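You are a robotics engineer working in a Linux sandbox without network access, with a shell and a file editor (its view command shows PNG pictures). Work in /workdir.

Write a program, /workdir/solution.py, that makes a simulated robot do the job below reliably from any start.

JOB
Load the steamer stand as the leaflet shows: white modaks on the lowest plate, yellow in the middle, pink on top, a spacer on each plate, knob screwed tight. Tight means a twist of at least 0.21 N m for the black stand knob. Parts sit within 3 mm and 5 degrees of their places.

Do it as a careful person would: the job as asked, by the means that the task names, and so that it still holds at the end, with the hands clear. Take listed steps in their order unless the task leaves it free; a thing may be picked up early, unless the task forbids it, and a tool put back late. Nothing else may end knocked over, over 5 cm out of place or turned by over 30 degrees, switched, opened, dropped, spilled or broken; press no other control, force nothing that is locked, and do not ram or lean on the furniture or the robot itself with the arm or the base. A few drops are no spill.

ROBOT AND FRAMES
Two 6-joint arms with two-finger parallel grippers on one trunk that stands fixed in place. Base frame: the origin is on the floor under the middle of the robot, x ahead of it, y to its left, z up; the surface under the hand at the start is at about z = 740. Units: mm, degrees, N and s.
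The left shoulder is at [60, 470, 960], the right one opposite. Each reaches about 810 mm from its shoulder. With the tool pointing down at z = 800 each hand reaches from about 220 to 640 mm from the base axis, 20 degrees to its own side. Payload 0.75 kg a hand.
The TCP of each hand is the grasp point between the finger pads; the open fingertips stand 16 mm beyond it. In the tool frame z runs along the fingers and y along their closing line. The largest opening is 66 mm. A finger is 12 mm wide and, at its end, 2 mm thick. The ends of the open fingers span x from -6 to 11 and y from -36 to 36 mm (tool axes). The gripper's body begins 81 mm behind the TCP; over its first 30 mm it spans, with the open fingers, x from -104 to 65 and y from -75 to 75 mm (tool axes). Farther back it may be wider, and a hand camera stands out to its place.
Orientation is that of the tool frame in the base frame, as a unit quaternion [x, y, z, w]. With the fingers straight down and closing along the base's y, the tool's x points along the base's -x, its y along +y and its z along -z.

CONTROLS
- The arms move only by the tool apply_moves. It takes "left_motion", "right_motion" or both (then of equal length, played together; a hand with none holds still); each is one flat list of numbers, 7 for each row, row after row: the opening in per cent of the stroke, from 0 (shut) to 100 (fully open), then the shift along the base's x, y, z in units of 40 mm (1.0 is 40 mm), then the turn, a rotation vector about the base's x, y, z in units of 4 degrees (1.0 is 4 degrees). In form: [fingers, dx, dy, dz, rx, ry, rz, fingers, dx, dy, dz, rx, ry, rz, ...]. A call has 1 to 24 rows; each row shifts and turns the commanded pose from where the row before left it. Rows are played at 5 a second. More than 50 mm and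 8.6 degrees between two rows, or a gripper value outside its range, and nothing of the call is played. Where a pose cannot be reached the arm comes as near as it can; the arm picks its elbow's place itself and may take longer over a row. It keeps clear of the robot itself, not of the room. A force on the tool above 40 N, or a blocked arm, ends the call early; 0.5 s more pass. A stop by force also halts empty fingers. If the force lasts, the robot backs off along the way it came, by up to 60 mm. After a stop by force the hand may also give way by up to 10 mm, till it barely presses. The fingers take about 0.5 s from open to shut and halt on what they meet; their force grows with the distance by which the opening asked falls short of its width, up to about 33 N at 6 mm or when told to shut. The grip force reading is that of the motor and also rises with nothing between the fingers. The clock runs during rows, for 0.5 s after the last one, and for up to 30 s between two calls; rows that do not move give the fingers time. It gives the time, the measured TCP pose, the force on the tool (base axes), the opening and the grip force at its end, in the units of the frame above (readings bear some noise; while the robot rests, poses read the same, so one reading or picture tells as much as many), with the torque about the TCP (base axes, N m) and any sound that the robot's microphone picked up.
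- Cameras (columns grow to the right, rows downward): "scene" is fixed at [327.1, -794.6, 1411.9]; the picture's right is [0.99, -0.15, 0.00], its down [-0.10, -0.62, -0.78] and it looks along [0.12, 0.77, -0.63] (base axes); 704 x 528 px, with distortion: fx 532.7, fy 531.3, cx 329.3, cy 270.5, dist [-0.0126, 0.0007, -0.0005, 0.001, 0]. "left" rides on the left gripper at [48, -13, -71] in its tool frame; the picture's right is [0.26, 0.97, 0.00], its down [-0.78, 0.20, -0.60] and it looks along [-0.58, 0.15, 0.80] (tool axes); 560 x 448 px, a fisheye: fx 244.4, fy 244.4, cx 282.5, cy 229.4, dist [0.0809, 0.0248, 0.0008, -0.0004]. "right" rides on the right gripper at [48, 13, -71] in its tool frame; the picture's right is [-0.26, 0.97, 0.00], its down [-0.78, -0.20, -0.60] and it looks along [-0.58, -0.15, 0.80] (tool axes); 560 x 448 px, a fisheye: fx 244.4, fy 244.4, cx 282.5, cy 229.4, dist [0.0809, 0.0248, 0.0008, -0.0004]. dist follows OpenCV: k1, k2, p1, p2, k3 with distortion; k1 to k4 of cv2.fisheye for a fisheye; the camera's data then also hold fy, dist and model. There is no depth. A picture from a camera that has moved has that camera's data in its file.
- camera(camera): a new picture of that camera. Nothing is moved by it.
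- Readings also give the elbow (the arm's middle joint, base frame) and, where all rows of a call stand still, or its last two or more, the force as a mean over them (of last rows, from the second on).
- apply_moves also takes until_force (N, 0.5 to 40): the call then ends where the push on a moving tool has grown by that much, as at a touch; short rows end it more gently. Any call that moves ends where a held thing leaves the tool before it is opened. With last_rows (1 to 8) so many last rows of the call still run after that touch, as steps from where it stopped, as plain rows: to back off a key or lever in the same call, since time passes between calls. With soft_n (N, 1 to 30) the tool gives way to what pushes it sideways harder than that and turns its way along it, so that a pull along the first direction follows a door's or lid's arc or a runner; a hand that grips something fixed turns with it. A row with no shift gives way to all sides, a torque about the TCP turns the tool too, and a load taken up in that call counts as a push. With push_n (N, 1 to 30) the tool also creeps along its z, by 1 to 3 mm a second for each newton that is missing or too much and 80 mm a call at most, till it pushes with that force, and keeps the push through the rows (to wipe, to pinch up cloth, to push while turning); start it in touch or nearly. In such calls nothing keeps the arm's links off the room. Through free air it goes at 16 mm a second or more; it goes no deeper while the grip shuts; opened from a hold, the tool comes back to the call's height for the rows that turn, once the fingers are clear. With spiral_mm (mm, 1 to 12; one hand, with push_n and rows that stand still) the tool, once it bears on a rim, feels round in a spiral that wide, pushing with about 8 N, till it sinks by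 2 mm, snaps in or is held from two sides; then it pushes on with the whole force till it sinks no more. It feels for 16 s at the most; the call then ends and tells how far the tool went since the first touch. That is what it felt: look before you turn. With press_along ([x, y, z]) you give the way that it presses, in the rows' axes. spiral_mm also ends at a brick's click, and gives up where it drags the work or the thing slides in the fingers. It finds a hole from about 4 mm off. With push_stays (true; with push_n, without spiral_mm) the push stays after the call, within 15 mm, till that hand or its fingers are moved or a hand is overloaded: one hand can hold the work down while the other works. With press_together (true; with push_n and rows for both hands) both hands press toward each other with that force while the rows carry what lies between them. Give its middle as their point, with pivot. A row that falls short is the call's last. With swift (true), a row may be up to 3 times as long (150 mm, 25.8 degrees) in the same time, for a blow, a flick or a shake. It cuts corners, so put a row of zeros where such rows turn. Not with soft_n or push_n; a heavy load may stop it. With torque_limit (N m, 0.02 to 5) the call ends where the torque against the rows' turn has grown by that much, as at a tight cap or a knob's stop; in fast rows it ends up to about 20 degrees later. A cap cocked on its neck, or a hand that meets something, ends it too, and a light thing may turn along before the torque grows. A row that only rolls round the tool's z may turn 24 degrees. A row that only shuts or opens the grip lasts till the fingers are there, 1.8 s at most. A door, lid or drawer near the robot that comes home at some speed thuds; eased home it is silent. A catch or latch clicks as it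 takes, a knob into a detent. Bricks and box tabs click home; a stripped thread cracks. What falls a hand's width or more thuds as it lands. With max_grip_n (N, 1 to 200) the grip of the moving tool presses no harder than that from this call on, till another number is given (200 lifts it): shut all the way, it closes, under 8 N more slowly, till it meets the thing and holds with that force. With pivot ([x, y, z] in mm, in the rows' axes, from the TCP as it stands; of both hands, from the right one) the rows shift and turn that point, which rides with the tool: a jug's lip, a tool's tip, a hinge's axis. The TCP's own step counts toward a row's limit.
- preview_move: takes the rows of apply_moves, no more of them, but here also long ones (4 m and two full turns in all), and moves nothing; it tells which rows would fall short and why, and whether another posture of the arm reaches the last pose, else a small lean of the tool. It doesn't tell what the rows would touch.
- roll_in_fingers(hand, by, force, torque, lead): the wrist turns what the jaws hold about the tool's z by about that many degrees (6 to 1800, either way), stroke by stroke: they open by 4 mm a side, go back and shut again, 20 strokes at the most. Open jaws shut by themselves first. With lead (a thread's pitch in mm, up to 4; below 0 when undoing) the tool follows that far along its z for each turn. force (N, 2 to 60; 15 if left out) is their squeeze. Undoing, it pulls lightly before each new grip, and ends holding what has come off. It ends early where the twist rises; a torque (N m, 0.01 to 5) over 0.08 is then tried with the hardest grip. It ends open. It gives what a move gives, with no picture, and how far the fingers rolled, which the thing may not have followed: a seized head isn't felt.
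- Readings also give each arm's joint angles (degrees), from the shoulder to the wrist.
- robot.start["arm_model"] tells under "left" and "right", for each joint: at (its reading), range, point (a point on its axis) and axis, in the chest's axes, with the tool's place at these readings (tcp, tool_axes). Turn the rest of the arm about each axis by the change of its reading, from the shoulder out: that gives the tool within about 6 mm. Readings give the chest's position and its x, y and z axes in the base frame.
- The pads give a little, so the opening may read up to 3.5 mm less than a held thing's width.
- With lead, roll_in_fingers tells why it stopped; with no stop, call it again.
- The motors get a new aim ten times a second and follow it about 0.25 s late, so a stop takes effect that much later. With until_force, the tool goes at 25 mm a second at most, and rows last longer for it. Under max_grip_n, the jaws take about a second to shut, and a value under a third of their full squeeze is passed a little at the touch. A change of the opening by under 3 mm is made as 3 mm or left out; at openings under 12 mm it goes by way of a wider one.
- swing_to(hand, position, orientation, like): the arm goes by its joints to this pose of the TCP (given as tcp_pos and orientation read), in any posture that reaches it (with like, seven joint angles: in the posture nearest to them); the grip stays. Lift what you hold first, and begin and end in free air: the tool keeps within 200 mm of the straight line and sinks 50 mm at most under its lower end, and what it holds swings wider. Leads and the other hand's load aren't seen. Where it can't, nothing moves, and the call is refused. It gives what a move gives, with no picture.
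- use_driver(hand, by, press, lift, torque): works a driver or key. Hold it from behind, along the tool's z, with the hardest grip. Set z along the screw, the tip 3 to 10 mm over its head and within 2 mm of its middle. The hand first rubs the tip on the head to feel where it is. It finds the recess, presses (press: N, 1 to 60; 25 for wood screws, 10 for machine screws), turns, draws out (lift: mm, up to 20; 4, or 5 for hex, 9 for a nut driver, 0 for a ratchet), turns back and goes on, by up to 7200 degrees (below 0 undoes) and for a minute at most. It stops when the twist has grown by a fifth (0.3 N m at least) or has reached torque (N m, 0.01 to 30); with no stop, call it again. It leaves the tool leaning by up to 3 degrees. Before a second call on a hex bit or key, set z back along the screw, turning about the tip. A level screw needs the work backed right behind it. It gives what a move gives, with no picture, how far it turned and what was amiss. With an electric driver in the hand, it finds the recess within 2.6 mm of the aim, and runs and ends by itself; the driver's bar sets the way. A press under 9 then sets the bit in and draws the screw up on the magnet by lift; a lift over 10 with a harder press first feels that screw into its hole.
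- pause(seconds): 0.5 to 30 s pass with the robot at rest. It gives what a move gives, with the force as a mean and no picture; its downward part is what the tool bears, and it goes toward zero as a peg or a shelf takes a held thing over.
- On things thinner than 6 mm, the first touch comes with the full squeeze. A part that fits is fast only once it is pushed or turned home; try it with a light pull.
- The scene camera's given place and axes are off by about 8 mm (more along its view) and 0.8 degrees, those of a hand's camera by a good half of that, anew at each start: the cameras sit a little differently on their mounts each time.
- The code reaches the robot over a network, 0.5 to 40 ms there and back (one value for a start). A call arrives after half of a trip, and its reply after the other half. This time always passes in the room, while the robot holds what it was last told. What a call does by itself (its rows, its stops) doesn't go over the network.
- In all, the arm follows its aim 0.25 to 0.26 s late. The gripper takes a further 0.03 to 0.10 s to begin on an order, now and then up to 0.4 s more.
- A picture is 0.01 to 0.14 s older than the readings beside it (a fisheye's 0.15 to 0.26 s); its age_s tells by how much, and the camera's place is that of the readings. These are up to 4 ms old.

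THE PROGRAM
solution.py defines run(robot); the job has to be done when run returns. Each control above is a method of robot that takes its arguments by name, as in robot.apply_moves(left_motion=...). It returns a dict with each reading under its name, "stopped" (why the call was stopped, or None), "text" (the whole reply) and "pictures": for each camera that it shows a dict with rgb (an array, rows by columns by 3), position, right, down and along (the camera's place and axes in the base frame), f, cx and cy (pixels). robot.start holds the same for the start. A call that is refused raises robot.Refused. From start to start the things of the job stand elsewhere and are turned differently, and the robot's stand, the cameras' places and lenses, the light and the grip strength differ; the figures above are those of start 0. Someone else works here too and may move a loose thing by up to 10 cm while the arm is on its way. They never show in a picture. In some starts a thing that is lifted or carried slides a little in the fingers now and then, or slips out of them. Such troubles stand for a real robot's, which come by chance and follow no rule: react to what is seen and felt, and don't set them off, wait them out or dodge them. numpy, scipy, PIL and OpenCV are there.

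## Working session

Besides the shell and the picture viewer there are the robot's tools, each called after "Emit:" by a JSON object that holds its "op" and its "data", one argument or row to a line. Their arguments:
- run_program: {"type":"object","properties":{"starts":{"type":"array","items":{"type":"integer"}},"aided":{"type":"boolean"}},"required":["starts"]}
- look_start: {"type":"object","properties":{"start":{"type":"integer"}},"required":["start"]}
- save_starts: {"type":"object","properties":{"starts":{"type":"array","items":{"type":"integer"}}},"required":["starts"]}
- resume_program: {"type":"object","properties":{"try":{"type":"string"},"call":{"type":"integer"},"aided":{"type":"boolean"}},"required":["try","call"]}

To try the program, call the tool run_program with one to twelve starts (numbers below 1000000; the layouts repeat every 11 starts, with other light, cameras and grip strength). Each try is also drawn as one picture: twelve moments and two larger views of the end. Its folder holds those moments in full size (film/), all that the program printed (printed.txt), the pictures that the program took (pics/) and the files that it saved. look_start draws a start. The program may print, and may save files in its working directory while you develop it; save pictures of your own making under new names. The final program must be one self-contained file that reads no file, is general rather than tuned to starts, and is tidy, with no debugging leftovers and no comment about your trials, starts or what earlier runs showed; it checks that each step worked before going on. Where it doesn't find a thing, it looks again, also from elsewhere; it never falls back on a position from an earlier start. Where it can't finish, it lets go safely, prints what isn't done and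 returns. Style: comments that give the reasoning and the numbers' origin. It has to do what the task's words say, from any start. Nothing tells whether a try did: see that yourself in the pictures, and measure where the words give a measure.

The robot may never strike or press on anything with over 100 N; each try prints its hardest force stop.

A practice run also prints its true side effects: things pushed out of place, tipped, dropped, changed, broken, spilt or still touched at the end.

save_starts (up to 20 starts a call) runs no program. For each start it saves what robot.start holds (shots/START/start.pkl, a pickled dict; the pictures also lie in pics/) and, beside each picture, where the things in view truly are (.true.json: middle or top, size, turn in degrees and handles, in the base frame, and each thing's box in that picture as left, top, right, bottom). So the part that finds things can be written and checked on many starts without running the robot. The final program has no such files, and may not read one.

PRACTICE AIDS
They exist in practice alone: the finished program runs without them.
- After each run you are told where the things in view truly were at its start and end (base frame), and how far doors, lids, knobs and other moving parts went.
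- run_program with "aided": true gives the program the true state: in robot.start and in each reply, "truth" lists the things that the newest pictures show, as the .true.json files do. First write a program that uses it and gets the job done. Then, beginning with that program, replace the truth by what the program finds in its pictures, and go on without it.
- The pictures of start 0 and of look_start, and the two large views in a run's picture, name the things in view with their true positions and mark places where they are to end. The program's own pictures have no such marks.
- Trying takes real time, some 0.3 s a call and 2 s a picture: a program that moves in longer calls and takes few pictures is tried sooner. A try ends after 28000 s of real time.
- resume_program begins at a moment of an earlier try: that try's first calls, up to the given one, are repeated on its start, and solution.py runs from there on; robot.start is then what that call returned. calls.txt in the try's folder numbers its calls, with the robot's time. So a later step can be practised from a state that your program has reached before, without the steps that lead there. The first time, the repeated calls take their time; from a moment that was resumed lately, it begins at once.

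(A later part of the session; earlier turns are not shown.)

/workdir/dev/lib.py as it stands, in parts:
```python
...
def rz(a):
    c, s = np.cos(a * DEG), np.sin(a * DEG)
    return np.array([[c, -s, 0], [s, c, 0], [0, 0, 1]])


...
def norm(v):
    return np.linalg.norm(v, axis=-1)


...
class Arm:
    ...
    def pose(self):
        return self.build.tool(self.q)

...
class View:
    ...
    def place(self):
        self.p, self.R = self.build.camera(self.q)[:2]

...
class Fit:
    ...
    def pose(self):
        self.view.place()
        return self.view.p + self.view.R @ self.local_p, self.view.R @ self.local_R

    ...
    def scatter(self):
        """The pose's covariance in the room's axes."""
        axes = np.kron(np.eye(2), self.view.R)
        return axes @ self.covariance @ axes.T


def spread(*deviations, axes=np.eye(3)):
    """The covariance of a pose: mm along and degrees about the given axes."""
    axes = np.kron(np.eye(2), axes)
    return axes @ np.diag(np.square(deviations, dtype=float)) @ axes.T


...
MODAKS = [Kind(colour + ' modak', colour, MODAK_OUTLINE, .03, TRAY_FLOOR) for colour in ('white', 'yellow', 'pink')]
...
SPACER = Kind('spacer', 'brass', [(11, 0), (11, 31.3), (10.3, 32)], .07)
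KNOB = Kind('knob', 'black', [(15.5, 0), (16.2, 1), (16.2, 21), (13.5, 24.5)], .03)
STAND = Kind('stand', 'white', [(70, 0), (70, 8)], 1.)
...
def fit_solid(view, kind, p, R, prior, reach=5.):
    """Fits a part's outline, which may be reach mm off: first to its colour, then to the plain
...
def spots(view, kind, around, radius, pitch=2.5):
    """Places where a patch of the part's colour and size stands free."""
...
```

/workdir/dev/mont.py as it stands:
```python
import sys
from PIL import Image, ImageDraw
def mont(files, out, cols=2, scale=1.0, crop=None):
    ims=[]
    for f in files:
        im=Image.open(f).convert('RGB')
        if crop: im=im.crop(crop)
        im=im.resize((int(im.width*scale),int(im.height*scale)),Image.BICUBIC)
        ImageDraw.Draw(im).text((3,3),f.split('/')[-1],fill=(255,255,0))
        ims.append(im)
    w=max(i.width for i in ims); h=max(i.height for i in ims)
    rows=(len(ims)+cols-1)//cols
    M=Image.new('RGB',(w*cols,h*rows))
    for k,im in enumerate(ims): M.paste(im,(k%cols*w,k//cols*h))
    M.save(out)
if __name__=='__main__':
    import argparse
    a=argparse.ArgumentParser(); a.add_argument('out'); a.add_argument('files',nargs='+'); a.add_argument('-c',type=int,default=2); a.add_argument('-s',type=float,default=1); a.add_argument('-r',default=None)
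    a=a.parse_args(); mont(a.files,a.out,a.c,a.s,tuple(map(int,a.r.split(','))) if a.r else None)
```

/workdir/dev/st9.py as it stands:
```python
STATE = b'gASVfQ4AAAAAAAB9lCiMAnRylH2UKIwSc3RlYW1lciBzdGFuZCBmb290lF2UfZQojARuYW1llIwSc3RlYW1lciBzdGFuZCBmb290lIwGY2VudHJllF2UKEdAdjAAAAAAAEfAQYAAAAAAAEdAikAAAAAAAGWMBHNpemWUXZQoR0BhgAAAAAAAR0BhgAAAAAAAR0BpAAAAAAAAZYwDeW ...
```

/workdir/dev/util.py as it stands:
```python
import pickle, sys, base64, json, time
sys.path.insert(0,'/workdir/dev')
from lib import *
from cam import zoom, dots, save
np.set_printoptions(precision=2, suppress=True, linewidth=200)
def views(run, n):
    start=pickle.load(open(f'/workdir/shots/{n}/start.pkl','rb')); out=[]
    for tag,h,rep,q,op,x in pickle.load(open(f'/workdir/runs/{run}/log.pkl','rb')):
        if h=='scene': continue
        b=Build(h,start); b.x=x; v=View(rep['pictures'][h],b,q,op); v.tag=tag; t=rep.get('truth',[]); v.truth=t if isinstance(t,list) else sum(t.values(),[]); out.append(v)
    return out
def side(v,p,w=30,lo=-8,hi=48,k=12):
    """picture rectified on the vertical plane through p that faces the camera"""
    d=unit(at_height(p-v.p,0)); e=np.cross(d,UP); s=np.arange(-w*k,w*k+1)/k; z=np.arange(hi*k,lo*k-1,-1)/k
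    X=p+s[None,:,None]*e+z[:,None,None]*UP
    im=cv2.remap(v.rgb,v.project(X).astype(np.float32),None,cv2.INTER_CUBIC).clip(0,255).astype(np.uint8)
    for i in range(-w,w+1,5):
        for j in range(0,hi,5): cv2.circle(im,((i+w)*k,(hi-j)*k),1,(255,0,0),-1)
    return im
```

View /workdir/v/m.png

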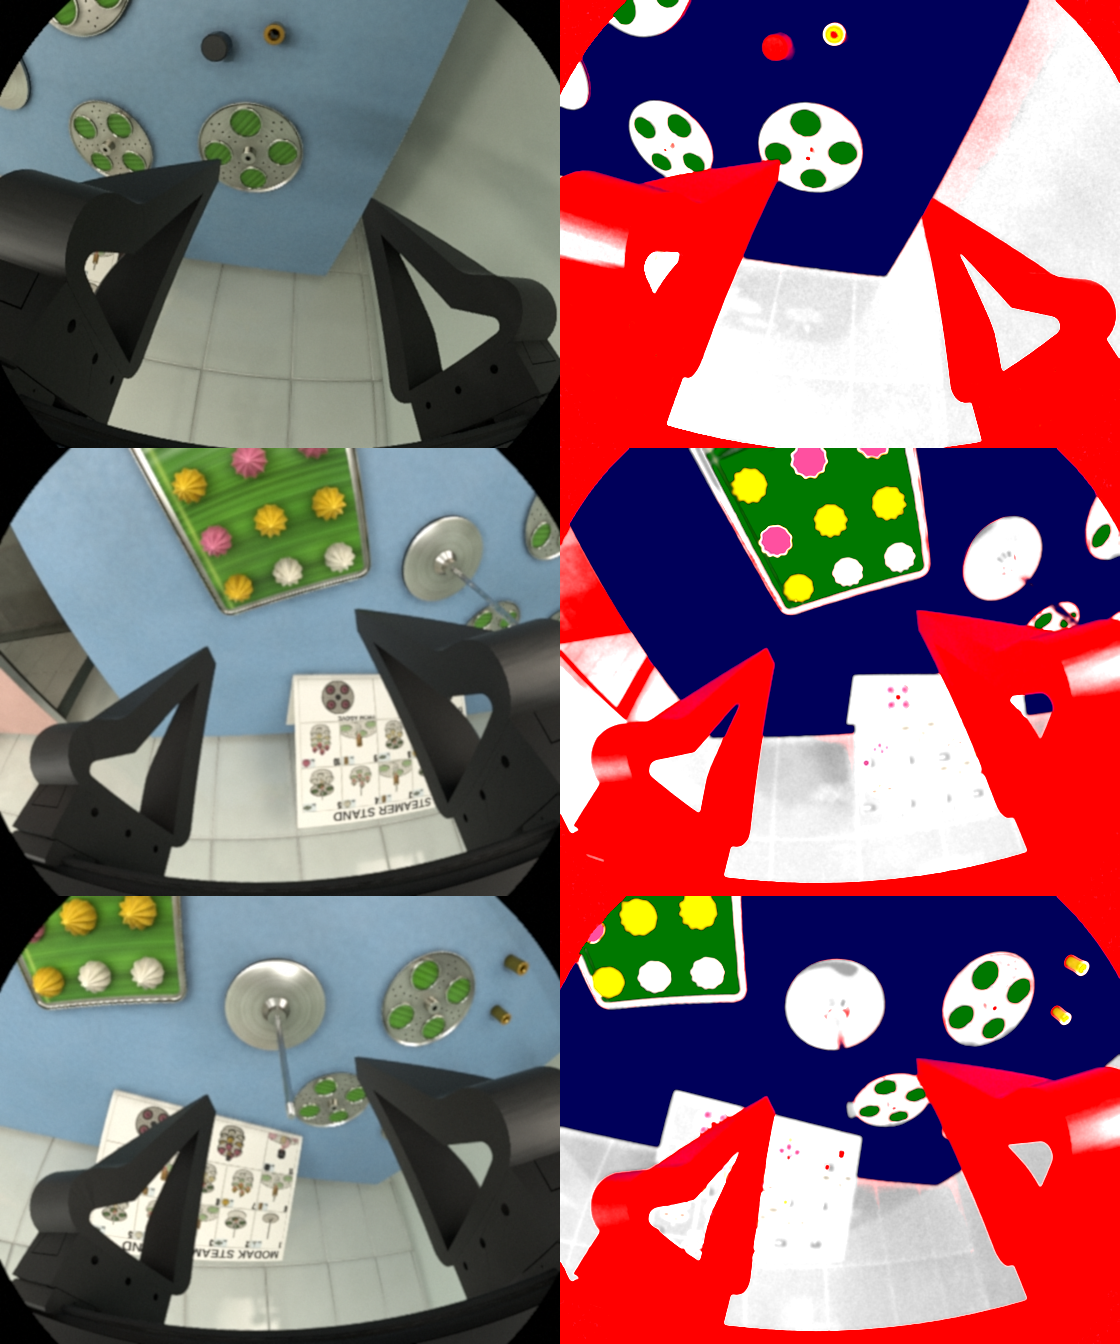

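```bash
cd /workdir; cat > dev/t20.py <<'E'
from util import *
import base64
V=views('009_start0',0)[:20]+views('012_start0',0)
exec(open('st9.py').read()); st=pickle.loads(base64.b64decode(STATE))
from layouts import layout
W=lambda c: rz(.93215)@np.array(c,float)+[-1.77,-.42,0]
T=[(t['name'],W(t['centre'])) for t in sum(st['tr'].values(),[])]+[('knob',np.array([524,335.5,751.]))]
for i,v in enumerate(V[:22]):
    v.build.x=st[v.build.side]['build']['x']; v.place(); t=time.time(); out=[]
    for kind in MODAKS+[SPACER,KNOB,STAND]:
        for p in spots(v,kind,np.array([550,0.]),560):
            f=fit_solid(v,kind,p,np.eye(3),spread(8,8,.5,.1,.1,.1),8)
            if not f: out.append(f'   {kind.name} {p} nofit'); continue
            q=f.pose()[0]; n,c=min(T,key=lambda t:norm(t[1][:2]-q[:2]))
            out.append(f'   {kind.name:13s} {q} d {norm(q-v.p):.0f} seen {f.seen:.2f} share {f.share:.2f} fill {f.fill:.2f} sd {np.sqrt(np.diag(f.scatter()))[:3]} | {n} {(q-c)[:2]}')
    print(i,v.build.side,v.tag,'%.2f'%(time.time()-t)); print('\n'.join(out))
E
cd dev; python3 t20.py > /workdir/v/o.txt; wc /workdir/v/o.txt; head -c 14000 /workdir/v/o.txt
```

```text
  572 10558 58835 /workdir/v/o.txt
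0 left high 0.31
   white modak   [622.45 338.78 744.01] d 497 seen 1.00 share 0.42 fill 0.98 sd [0.72 0.34 0.5 ] | steamer plate [-50.57 -47.83]
   white modak   [607.93 416.39 744.02] d 483 seen 1.00 share 0.44 fill 0.99 sd [0.66 0.29 0.5 ] | steamer plate [-65.1   29.79]
   white modak   [691.37 435.77 744.03] d 546 seen 1.00 share 0.28 fill 0.89 sd [0.92 0.44 0.5 ] | steamer plate [18.35 49.16]
   white modak   [697.99 361.3  744.  ] d 551 seen 1.00 share 0.47 fill 0.94 sd [0.85 0.34 0.5 ] | steamer plate [ 24.96 -25.31]
   white modak   [663.63 206.42 744.03] d 558 seen 1.00 share 0.44 fill 0.94 sd [0.84 0.48 0.5 ] | steamer plate [-24.41  66.6 ]
   white modak   [721.98 158.95 744.  ] d 618 seen 1.00 share 0.31 fill 0.84 sd [1.01 0.67 0.5 ] | steamer plate [33.94 19.13]
   white modak   [823.4  130.98 744.17] d 707 seen 1.00 share 0.42 fill 1.00 sd [1.2  0.66 0.5 ] | steamer plate [135.36  -8.84]
   white modak [660.  162.5 744. ] nofit
   white modak   [948.1  126.34 744.05] d 810 seen 1.00 share 0.25 fill 0.87 sd [1.9  1.01 0.5 ] | steamer plate [260.06 -13.48]
   white modak [795.  75. 744.] nofit
   spacer        [296.79 223.94 740.  ] d 388 seen 1.00 share 0.62 fill 0.83 sd [0.17 0.34 0.5 ] | brass spacer [ 0.18 -0.53]
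   spacer        [497.18 401.93 739.99] d 414 seen 1.00 share 0.86 fill 0.79 sd [0.43 0.16 0.5 ] | brass spacer [-0.58  0.18]
   knob          [521.99 336.09 740.01] d 434 seen 1.00 share 0.91 fill 0.97 sd [0.45 0.2  0.5 ] | knob [-2.01  0.59]
   knob [162.5 282.5 740. ] nofit
   knob          [911.58  54.89 739.98] d 809 seen 1.00 share 0.34 fill 0.43 sd [1.22 1.15 0.5 ] | steamer plate [223.54 -84.93]
   knob          [990.06 -22.15 739.88] d 907 seen 1.00 share 0.22 fill 0.17 sd [3.44 1.47 0.49] | steamer plate [ 302.02 -161.97]
   stand         [882.53  74.58 740.1 ] d 778 seen 0.80 share 0.24 fill 0.97 sd [1.43 1.27 0.5 ] | steamer plate [194.49 -65.24]
   stand         [693.48 146.47 739.94] d 605 seen 0.58 share 0.57 fill 0.73 sd [1.01 0.93 0.5 ] | steamer plate [5.44 6.65]
1 left high 0.24
   white modak   [711.7  358.97 744.  ] d 416 seen 0.77 share 0.39 fill 0.99 sd [0.54 0.39 0.5 ] | steamer plate [ 38.68 -27.64]
   white modak   [618.4  418.21 744.02] d 360 seen 1.00 share 0.36 fill 1.00 sd [0.38 0.29 0.5 ] | steamer plate [-54.62  31.6 ]
   white modak   [632.38 338.69 744.01] d 376 seen 1.00 share 0.47 fill 1.00 sd [0.4  0.27 0.5 ] | steamer plate [-40.64 -47.92]
   white modak   [699.46 433.04 744.03] d 404 seen 1.00 share 0.45 fill 0.99 sd [0.51 0.27 0.5 ] | steamer plate [26.44 46.43]
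   white modak   [620.27 147.65 743.99] d 452 seen 1.00 share 0.31 fill 1.00 sd [0.39 0.59 0.5 ] | steamer plate [-67.77   7.83]
   white modak   [674.   204.38 744.06] d 444 seen 0.64 share 0.46 fill 1.00 sd [0.84 0.5  0.5 ] | steamer plate [-14.04  64.56]
   white modak [1015.  245.  744.] nofit
   spacer        [498.14 401.2  739.98] d 328 seen 1.00 share 0.62 fill 0.84 sd [0.19 0.15 0.5 ] | brass spacer [ 0.38 -0.56]
   knob          [522.15 335.55 740.01] d 342 seen 1.00 share 0.80 fill 0.97 sd [0.17 0.19 0.5 ] | knob [-1.85  0.05]
   stand [675. 160. 740.] nofit
   stand [697.5 402.5 740. ] nofit
   stand         [666.34 380.69 739.98] d 390 seen 0.89 share 0.39 fill 0.67 sd [0.46 0.32 0.5 ] | steamer plate [-6.69 -5.92]
2 left high 0.35
   white modak   [452.18  96.43 744.  ] d 340 seen 0.70 share 0.38 fill 0.97 sd [0.4  0.31 0.5 ] | steamer plate [ 21.4 -57.2]
   white modak   [489.61 166.22 744.02] d 326 seen 1.00 share 0.25 fill 1.00 sd [0.21 0.33 0.5 ] | steamer plate [58.83 12.58]
   white modak   [716.78 347.69 744.02] d 435 seen 1.00 share 0.38 fill 0.99 sd [0.53 0.4  0.5 ] | steamer plate [ 43.76 -38.91]
   white modak   [617.61 411.99 744.01] d 413 seen 1.00 share 0.41 fill 1.00 sd [0.35 0.44 0.5 ] | steamer plate [-55.41  25.38]
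   white modak   [635.13 333.5  744.03] d 388 seen 1.00 share 0.39 fill 1.00 sd [0.39 0.34 0.5 ] | steamer plate [-37.89 -53.11]
   white modak   [626.42 135.52 744.02] d 369 seen 1.00 share 0.33 fill 1.00 sd [0.4  0.34 0.5 ] | steamer plate [-61.62  -4.3 ]
   white modak   [698.3  422.12 743.99] d 455 seen 1.00 share 0.36 fill 0.97 sd [0.52 0.5  0.5 ] | steamer plate [25.28 35.51]
   white modak   [691.04  83.45 744.02] d 414 seen 1.00 share 0.45 fill 1.00 sd [0.47 0.34 0.5 ] | steamer plate [  3.   -56.37]
   white modak   [676.04 200.3  744.03] d 387 seen 1.00 share 0.45 fill 1.00 sd [0.48 0.21 0.5 ] | steamer plate [-12.    60.48]
   white modak   [737.62 144.53 744.  ] d 429 seen 1.00 share 0.48 fill 0.99 sd [0.56 0.3  0.5 ] | steamer plate [49.58  4.71]
   white modak   [830.76 124.67 744.06] d 497 seen 1.00 share 0.42 fill 1.00 sd [0.79 0.41 0.5 ] | steamer plate [142.72 -15.15]
   white modak [1020.  260.  744.] nofit
   white modak [805. -85. 744.] nofit
   white modak   [539.11 -89.72 744.02] d 444 seen 1.00 share 0.36 fill 1.00 sd [0.35 0.62 0.5 ] | white modak [-13.89 137.7 ]
   white modak [590. -75. 744.] nofit
   white modak   [572.57  -5.45 744.01] d 401 seen 1.00 share 0.22 fill 1.00 sd [0.7  0.75 0.5 ] | steamer plate [-115.47 -145.27]
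   white modak   [542.32  -4.68 744.06] d 393 seen 1.00 share 0.27 fill 1.00 sd [0.51 0.51 0.5 ] | steamer stand foot [188.57  24.96]
   white modak [600. -45. 744.] nofit
   yellow modak  [ 487.09 -254.49  744.06] d 562 seen 0.59 share 0.63 fill 0.99 sd [0.47 1.02 0.5 ] | yellow modak [ 1.75 -4.96]
   spacer [ 487.5 -235.   740. ] nofit
   spacer        [880.89 -63.84 740.05] d 596 seen 1.00 share 0.36 fill 0.29 sd [1.14 0.76 0.5 ] | steamer plate [ 192.85 -203.66]
   knob          [523.75 335.08 740.02] d 356 seen 1.00 share 0.94 fill 0.98 sd [0.16 0.25 0.5 ] | knob [-0.25 -0.42]
   knob          [903.31  69.41 740.05] d 566 seen 1.00 share 0.12 fill 0.41 sd [1.85 1.44 0.5 ] | steamer plate [215.27 -70.41]
   knob [972.5  20.  740. ] nofit
   knob          [1052.37  128.43  740.12] d 679 seen 1.00 share 0.25 fill 0.78 sd [2.89 0.74 0.5 ] | steamer plate [364.33 -11.39]
   stand         [555.16 -59.97 740.  ] d 431 seen 0.80 share 0.67 fill 0.98 sd [0.29 0.47 0.5 ] | white modak [  2.16 167.45]
   stand [875.   82.5 740. ] nofit
3 left high 0.43
   white modak   [604.41 122.43 743.98] d 464 seen 0.83 share 0.28 fill 0.76 sd [0.82 0.44 0.5 ] | steamer plate [-83.63 -17.39]
   white modak   [ 553.82 -229.62  744.09] d 598 seen 1.00 share 0.72 fill 1.00 sd [0.52 0.79 0.5 ] | white modak [ 0.83 -2.2 ]
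   white modak   [412.86 213.7  744.04] d 357 seen 1.00 share 0.30 fill 1.00 sd [0.41 0.23 0.5 ] | steamer plate [-17.92  60.06]
   white modak   [703.97 349.89 744.01] d 555 seen 1.00 share 0.33 fill 0.90 sd [0.89 0.47 0.5 ] | steamer plate [ 30.95 -36.72]
   white modak   [604.89 409.64 744.  ] d 509 seen 1.00 share 0.41 fill 0.98 sd [0.61 0.5  0.5 ] | steamer plate [-68.14  23.03]
   white modak   [439.34 100.99 744.02] d 377 seen 1.00 share 0.44 fill 1.00 sd [0.37 0.28 0.5 ] | steamer plate [  8.56 -52.65]
   white modak   [369.56 142.71 744.04] d 347 seen 1.00 share 0.36 fill 1.00 sd [0.26 0.29 0.5 ] | steamer plate [-61.22 -10.92]
   white modak   [695.61 423.23 744.05] d 575 seen 1.00 share 0.33 fill 0.83 sd [0.82 0.59 0.5 ] | steamer plate [22.59 36.62]
   white modak   [625.22 334.62 744.02] d 495 seen 1.00 share 0.34 fill 0.97 sd [0.66 0.41 0.5 ] | steamer plate [-47.8  -51.99]
   white modak   [480.38 166.01 744.01] d 385 seen 1.00 share 0.44 fill 1.00 sd [0.39 0.27 0.5 ] | steamer plate [49.6  12.37]
   white modak   [682.62  84.71 744.02] d 526 seen 1.00 share 0.61 fill 0.97 sd [0.78 0.32 0.5 ] | steamer plate [ -5.42 -55.11]
   white modak   [664.64 112.82 743.97] d 508 seen 0.72 share 0.35 fill 0.76 sd [1.04 0.54 0.5 ] | steamer plate [-23.4 -27. ]
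   white modak [797.5  87.5 744. ] nofit
   white modak   [ 575.74 -295.27  744.1 ] d 655 seen 1.00 share 0.70 fill 1.00 sd [0.6  0.93 0.5 ] | white modak [-0.37  0.79]
   white modak [ 572.5 -380.   744. ] nofit
   white modak [ 612.5 -390.   744. ] nofit
   white modak   [ 806.   -258.16  744.22] d 760 seen 1.00 share 0.45 fill 0.99 sd [1.5  1.02 0.5 ] | white modak [229.89  37.89]
   white modak   [582.82 -53.16 743.98] d 506 seen 1.00 share 0.31 fill 0.99 sd [0.63 0.71 0.5 ] | white modak [ 29.82 174.27]
   white modak   [554.19 -82.33 743.99] d 505 seen 1.00 share 0.30 fill 1.00 sd [0.83 0.63 0.5 ] | white modak [  1.19 145.09]
   white modak   [496.43 -59.28 744.05] d 465 seen 1.00 share 0.36 fill 1.00 sd [0.6  0.72 0.5 ] | steamer stand foot [142.67 -29.64]
   white modak   [553.37  -0.61 744.04] d 466 seen 1.00 share 0.23 fill 1.00 sd [0.84 0.96 0.5 ] | steamer plate [-134.67 -140.43]
   white modak   [581.05 -19.37 743.97] d 490 seen 1.00 share 0.19 fill 1.00 sd [1.48 1.05 0.5 ] | steamer plate [-106.99 -159.19]
   white modak   [513.34 -84.84 743.97] d 487 seen 1.00 share 0.22 fill 1.00 sd [0.91 1.23 0.5 ] | white modak [-39.65 142.59]
   white modak   [527.95  -5.62 744.06] d 454 seen 1.00 share 0.25 fill 1.00 sd [0.97 0.53 0.5 ] | steamer stand foot [174.19  24.02]
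   yellow modak  [ 598.37 -365.98  744.09] d 718 seen 1.00 share 0.66 fill 0.83 sd [0.64 1.09 0.5 ] | yellow modak [ 0.13 -1.27]
   spacer        [362.84 286.82 739.99] d 360 seen 1.00 share 0.50 fill 0.80 sd [0.23 0.3  0.5 ] | brass spacer [0.23 0.28]
   spacer        [496.9  402.1  739.99] d 450 seen 1.00 share 0.80 fill 0.83 sd [0.38 0.39 0.5 ] | brass spacer [-0.85  0.34]
   spacer        [296.83 224.61 739.97] d 341 seen 1.00 share 0.72 fill 0.92 sd [0.14 0.17 0.5 ] | brass spacer [0.22 0.15]
   spacer        [ 614.38 -397.19  739.99] d 751 seen 1.00 share 0.16 fill 0.72 sd [1.33 2.04 0.5 ] | yellow modak [ 16.14 -32.49]
   spacer        [ 599.1  -371.39  740.2 ] d 724 seen 1.00 share 0.44 fill 0.99 sd [0.73 1.18 0.5 ] | yellow modak [ 0.86 -6.68]
   spacer [877.5 -50.  740. ] nofit
   knob          [521.69 336.96 740.02] d 436 seen 1.00 share 0.89 fill 0.99 sd [0.4  0.28 0.5 ] | knob [-2.31  1.46]
   knob [165.  85. 740.] nofit
   knob          [989.26  26.58 739.9 ] d 793 seen 1.00 share 0.19 fill 0.22 sd [3.22 1.27 0.5 ] | steamer plate [ 301.22 -113.24]
   stand         [552.68 -56.97 740.05] d 494 seen 1.00 share 0.81 fill 1.00 sd [0.46 0.45 0.5 ] | white modak [ -0.32 170.46]
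   stand [860.  35. 740.] nofit
   stand [665.   97.5 740. ] nofit
4 left cal 0.40
   white modak   [439.28 105.24 743.98] d 252 seen 1.00 share 0.23 fill 1.00 sd [0.41 0.36 0.5 ] | steamer plate [  8.5  -48.39]
   white modak   [627.16 335.71 744.14] d 379 seen 0.42 share 0.48 fill 1.00 sd [1.45 0.53 0.5 ] | steamer plate [-45.86 -50.9 ]
   white modak   [411.11 213.49 744.11] d 216 seen 1.00 share 0.27 fill 0.99 sd [0.33 0.17 0.5 ] | steamer plate [-19.67  59.85]
   white modak   [368.85 144.77 744.02] d 214 seen 1.00 share 0.36 fill 0.99 sd [0.19 0.3  0.5 ] | steamer plate [-61.93  -8.87]
   white modak   [477.83 167.16 743.94] d 253 seen 1.00 share 0.41 fill 1.00 sd [0.45 0.25 0.5 ] | steamer plate [47.05 13.52]
   white modak   [597.17 404.67 744.02] d 386 seen 1.00 share 0.20 fill 0.81 sd [0.98 0.69 0.5 ] | steamer plate [-75.85  18.06]
   white modak [672.5 420.  744. ] nofit
   white modak   [649.83  94.8  743.91] d 395 seen 1.00 share 0.34 fill 0.63 sd [1.12 0.56 0.5 ] | steamer plate [-38.21 -45.02]
   white modak   [617.42 142.04 744.08] d 357 seen 1.00 share 0.41 fill 0.97 sd [0.89 0.33 0.5 ] | steamer plate [-70.62   2.22]
   white modak   [709.59 156.47 743.95] d 433 seen 1.00 share 0.30 fill 0.79 sd [1.26 0.37 0.5 ] | steamer plate [21.55 16.65]
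   white modak   [633.51 176.89 743.89] d 365 seen 0.77 share 0.39 fill 0.52 sd [0.91 0.43 0.5 ] | steamer plate [-54.53  37.07]
   white modak [497.5   0.  744. ] nofit
   white modak   [546.84 -69.81 743.96] d 408 seen 0.83 share 0.28 fill 0.94 sd [0.77 1.   0.5 ] | white modak [ -6.15 157.61]
   white modak   [826.6  128.66 744.4 ] d 542 seen 1.00 share 0.33 fill 1.00 sd [1.67 0.47 0.49] | steamer plate [138.56 -11.16]
   white modak   [578.46 -44.94 743.98] d 410 seen 1.00 share 0.16 fill 0.89 sd [0.97 1.29 0.5 ] | white modak [ 25.46 182.49]
   white modak [545.  15. 744.] nofit
   white modak [422.5 157.5 744. ] nofit
   white modak   [ 800.75 -250.64  744.66] d 690 seen 1.00 share 0.33 fill 0.98 sd [2.18 1.8  0.49] | white modak [224.64  45.42]
   spacer        [363.21 286.72 739.94] d 220 seen 1.00 share 0.39 fill 0.81 sd [0.16 0.3  0.5 ] | brass spacer [0.6  0.18]
   spacer        [497.77 402.14 740.06] d 325 seen 0.55 share 0.94 fill 0.93 sd [0.48 0.63 0.5 ] | brass spacer [0.01 0.38]
   spacer        [906.18 -68.14 739.92] d 673 seen 1.00 share 0.25 fill 0.33 sd [2.71 1.41 0.49] | steamer plate [ 218.14 -207.96]
   spacer [940. -55. 740.] nofit
   knob          [522.86 336.79 740.08] d 307 seen 1.00 share 0.91 fill 0.99 sd [0.53 0.35 0.5 ] | knob [-1.14  1.29]
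   knob          [966.67  63.7  740.18] d 685 seen 1.00 share 0.45 fill 0.55 sd [1.91 0.66 0.49] | steamer plate [278.63 -76.12]
   knob          [969.16  62.62 739.74] d 688 seen 1.00 share 0.47 fill 0.55 sd [1.98 0.6  0.49] | steamer plate [281.12 -77.2 ]
   knob          [1032.74  130.7   740.28] d 737 seen 1.00 share 0.41 fill 0.76 sd [2.44 0.57 0.49] | steamer plate [344.7   -9.12]
   stand         [557.65 -59.59 739.9 ] d 409 seen 0.66 share 0.36 fill 1.00 sd [0.88 0.78 0.49] | white modak [  4.65 167.83]
   stand         [685.09 136.36 740.18] d 417 seen 0.78 share 0.66 fill 0.72 sd [0.9  0.57 0.49] | steamer plate [-2.95 -3.46]
   stand         [667.07 392.17 740.14] d 433 seen 0.58 share 0.49 fill 0.61 sd [0.92 0.71 0.49] | steamer plate [-5.95  5.57]
   stand         [700.1  134.74 739.89] d 430 seen 0.80 share 0.45 fill 0.77 sd [1.   0.71 0.49] | steamer plate [12.06 -5.08]
   stand         [878.84  87.06 740.08] d 599 seen 1.00 share 0.19 fill 0.95 sd [1.75 1.51 0.49] | steamer plate [190.8  -52.76]
   stand [465. 135. 740.] nofit
5 left cal 0.46
   white modak   [370.35 166.55 744.04] d 200 seen 0.81 share 0.37 fill 0.87 sd [0.15 0.78 0.49] | steamer plate [-60.44  12.91]
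  
```

```bash
cd /workdir; cat dev/e6.py; tail -n 22 runs/009_start0/printed.txt | cut -c1-330; cat dev/cam.py | tail -n 25; sed -n 1,12p runs/012_start0/calls.txt | cut -c1-200
```

```text
def run(robot):
    x = XP(robot)
    try:
        x.calibrate()
        a = x.A['right']; st = x.find('foot')[0][0]; b = bearing(st - SHOULDER['right']); hd = b + 28; R = pointing(hd, 52)
        x.go('right', at_height(st - 70 * toward(hd), 960), R); x.cam('right', 'rod')
        a.line(at_height(st - 70 * toward(hd), 830)); x.cam('right', 'rod')
        p = at_height(st, 800) - 5 * R[:, 2]; a.line(p, speed=15); print('miss', a.miss(p, R))
        for k in range(4): a.nudge(p, R, (.7, 1.5, 1, 2)); print('miss', a.miss(p, R))
        x.cam('right', 'rodgrip'); x.things('foot')
        a.fingers(0, 6); x.show('right', 'shut'); x.cam('right', 'rodshut'); x.things('foot')
        goal = p + np.r_[(np.array([330, -20.]) - st[:2]), 0]
        for k in range(1, 5):
            a.line(p + (goal - p) * k / 4, R, speed=8, free=False); x.show('right', 'drag'); x.truth(a.reply); x.things('foot')
        x.cam('right', 'dragged'); x.things('foot'); x.cam('scene')
        a.fingers(66); x.show('right', 'open'); x.cam('right', 'open'); x.things('foot')
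        a.line(a.pose()[0] - 60 * toward(hd) + [0, 0, 40]); x.cam('right', 'off'); x.things('foot')
        a.line(at_height(a.pose()[0], 980)); x.tr['steamer stand foot'] = x.tr['steamer stand foot'][-1:]; x.park('right'); x.cam('scene'); x.things('foot')
    finally: x.save()
gauge (np.float64(0.3304398672066188), array([-1.2 ,  0.85,  0.  ])) [array([0.14, 0.04, 0.03]), array([-0.07,  0.09, -0.04]), array([-0.07, -0.13,  0.01])]
miss [2.2  2.99 0.98 0.26 0.27 0.17]
miss [ 0.39  0.85 -0.27 -0.13  0.37  1.4 ]
miss [ 1.21  0.3  -0.06 -0.39  0.03  1.34]
miss [ 0.78 -0.19 -0.98 -0.58  0.39  1.22]
miss [ 0.42 -0.22 -1.38 -0.62  0.48  1.22]
       steamer stand foot [550.15 -58.98 840.  ] {'size': [140.0, 140.0, 200.0], 'yaw': -96.0, 'tilt': 0, 'foot_top_z': [740.0, 940.0]}
shut right tcp [548.83 -63.   804.22] tilt 52.6 q [  31.17   50.29   76.97   78.72   31.2  -101.69] F [-2.5, -1.0, 0.8] M [-0.11, 0.18, 0.02] open 7.6 32.9 t 143.0 []
       steamer stand foot [550.15 -58.98 840.  ] {'size': [140.0, 140.0, 200.0], 'yaw': -96.0, 'tilt': 0, 'foot_top_z': [740.0, 940.0]}
drag right tcp [518.58 -74.05 804.24] tilt 52.2 q [  32.67   44.96   88.15   92.1    27.66 -114.22] F [9.9, 0.0, -0.4] M [0.33, 0.02, 0.07] open 7.6 33.2 t 146.3 []
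       steamer stand foot [520.21 -69.15 840.  ] {'size': [140.0, 140.0, 200.0], 'yaw': -101.0, 'tilt': 0, 'foot_top_z': [740.0, 940.0]}
drag right tcp [462.39 -63.57 804.44] tilt 51.8 q [  37.93   39.68   99.29  110.24   25.06 -129.78] F [6.8, -1.2, 0.0] M [-0.09, 0.22, -0.1] open 7.6 33.0 t 150.4 []
       steamer stand foot [464.15 -58.47 840.  ] {'size': [140.0, 140.0, 200.0], 'yaw': -103.0, 'tilt': 0, 'foot_top_z': [740.0, 940.0]}
drag right tcp [408.72 -50.59 804.17] tilt 52.2 q [  43.88   36.14  107.68  130.13   25.02 -145.88] F [7.2, -2.0, 0.1] M [0.3, -0.11, 0.07] open 7.6 32.5 t 154.5 []
       steamer stand foot [410.07 -44.78 840.  ] {'size': [140.0, 140.0, 200.0], 'yaw': -103.0, 'tilt': 0, 'foot_top_z': [740.0, 940.0]}
drag right tcp [352.11 -37.73 804.  ] tilt 52.0 q [  51.26   33.11  114.6   149.6    25.39 -160.31] F [8.2, 0.2, -0.1] M [-0.22, 0.14, -0.16] open 7.6 33.0 t 158.6 []
       steamer stand foot [353.99 -32.11 840.  ] {'size': [140.0, 140.0, 200.0], 'yaw': -103.0, 'tilt': 0, 'foot_top_z': [740.0, 940.0]}
       steamer stand foot [353.99 -32.11 840.  ] {'size': [140.0, 140.0, 200.0], 'yaw': -103.0, 'tilt': 0, 'foot_top_z': [740.0, 940.0]}
open right tcp [354.57 -38.91 804.48] tilt 52.1 q [  50.82   33.13  114.5   148.62   25.59 -159.88] F [2.4, 2.3, 0.6] M [-0.13, 0.02, -0.06] open 65.5 0.1 t 160.0 []
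       steamer stand foot [353.99 -32.11 840.  ] {'size': [140.0, 140.0, 200.0], 'yaw': -103.0, 'tilt': 0, 'foot_top_z': [740.0, 940.0]}
       steamer stand foot [353.99 -32.11 840.  ] {'size': [140.0, 140.0, 200.0], 'yaw': -103.0, 'tilt': 0, 'foot_top_z': [740.0, 940.0]}
       steamer stand foot [353.99 -32.11 840.  ] {'size': [140.0, 140.0, 200.0], 'yaw': -103.0, 'tilt': 0, 'foot_top_z': [740.0, 940.0]}
    def ray0(s, uv):
        m = (np.asarray(uv, float) - s.c) / s.f
        if s.fish:
            d = np.linalg.norm(m, axis=-1) + 1e-12; t = d.copy()
            for _ in range(8):
                t2 = t * t; k = s.k
                t = t - (t * (1 + t2 * (k[0] + t2 * (k[1] + t2 * (k[2] + t2 * k[3])))) - d) / (1 + t2 * (3 * k[0] + t2 * (5 * k[1] + t2 * (7 * k[2] + 9 * t2 * k[3]))))
            return np.concatenate([m * (np.sin(t) / d)[..., None], np.cos(t)[..., None]], -1)
        x = m.copy()
        for _ in range(6): x = x + m - (s.pix(np.concatenate([x, np.ones_like(x[..., :1])], -1)) - s.c) / s.f
        v = np.concatenate([x, np.ones_like(x[..., :1])], -1); return v / np.linalg.norm(v, axis=-1, keepdims=True)
    def ray(s, uv): return s.ray0(uv) @ s.R.T
    def onz(s, uv, z):
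        d = s.ray(uv); return s.p + d * ((z - s.p[2]) / d[..., 2])[..., None]
def load(png):
    d = json.load(open(png[:-4] + '.json')); d['rgb'] = cv2.imread(png)[..., ::-1].copy(); return Cam(d)
def circle(r, z, c=(0, 0), n=72):
    a = np.arange(n) * 2 * np.pi / n; return np.column_stack([c[0] + r * np.cos(a), c[1] + r * np.sin(a), np.full(n, z)])
def zoom(rgb, box, k):
    x0, y0, x1, y1 = box
    return cv2.resize(np.ascontiguousarray(rgb[y0:y1, x0:x1]), None, fx=k, fy=k, interpolation=cv2.INTER_CUBIC)
def dots(im, uv, box, k, col=(255, 0, 0), r=1):
    for u, v in np.reshape(uv, (-1, 2)):
        if np.isfinite(u) and abs(u) < 5000 and abs(v) < 5000: cv2.circle(im, (int(round(((u - box[0] + .5) * k - .5) * 16)), int(round(((v - box[1] + .5) * k - .5) * 16))), int(r * 16), col, -1, cv2.LINE_AA, 4)
def save(f, im): cv2.imwrite(f, im[..., ::-1])
1 0.8 s swing_to
2 2.1 s apply_moves
3 2.8 s swing_to
4 4.1 s apply_moves
5 8.6 s apply_moves
6 11.7 s apply_moves
7 13.0 s apply_moves
8 13.1 s camera
9 16.9 s apply_moves
10 16.9 s camera
11 20.8 s apply_moves
12 20.8 s camera
```

```bash
cd /workdir; python3 dev/mont.py v/m.png runs/012_start0/pics/113_left.png runs/012_start0/pics/159_left.png runs/006_start0/pics/045_right.png runs/006_start0/pics/047_right.png -c 2
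```

```text
(no output)
```

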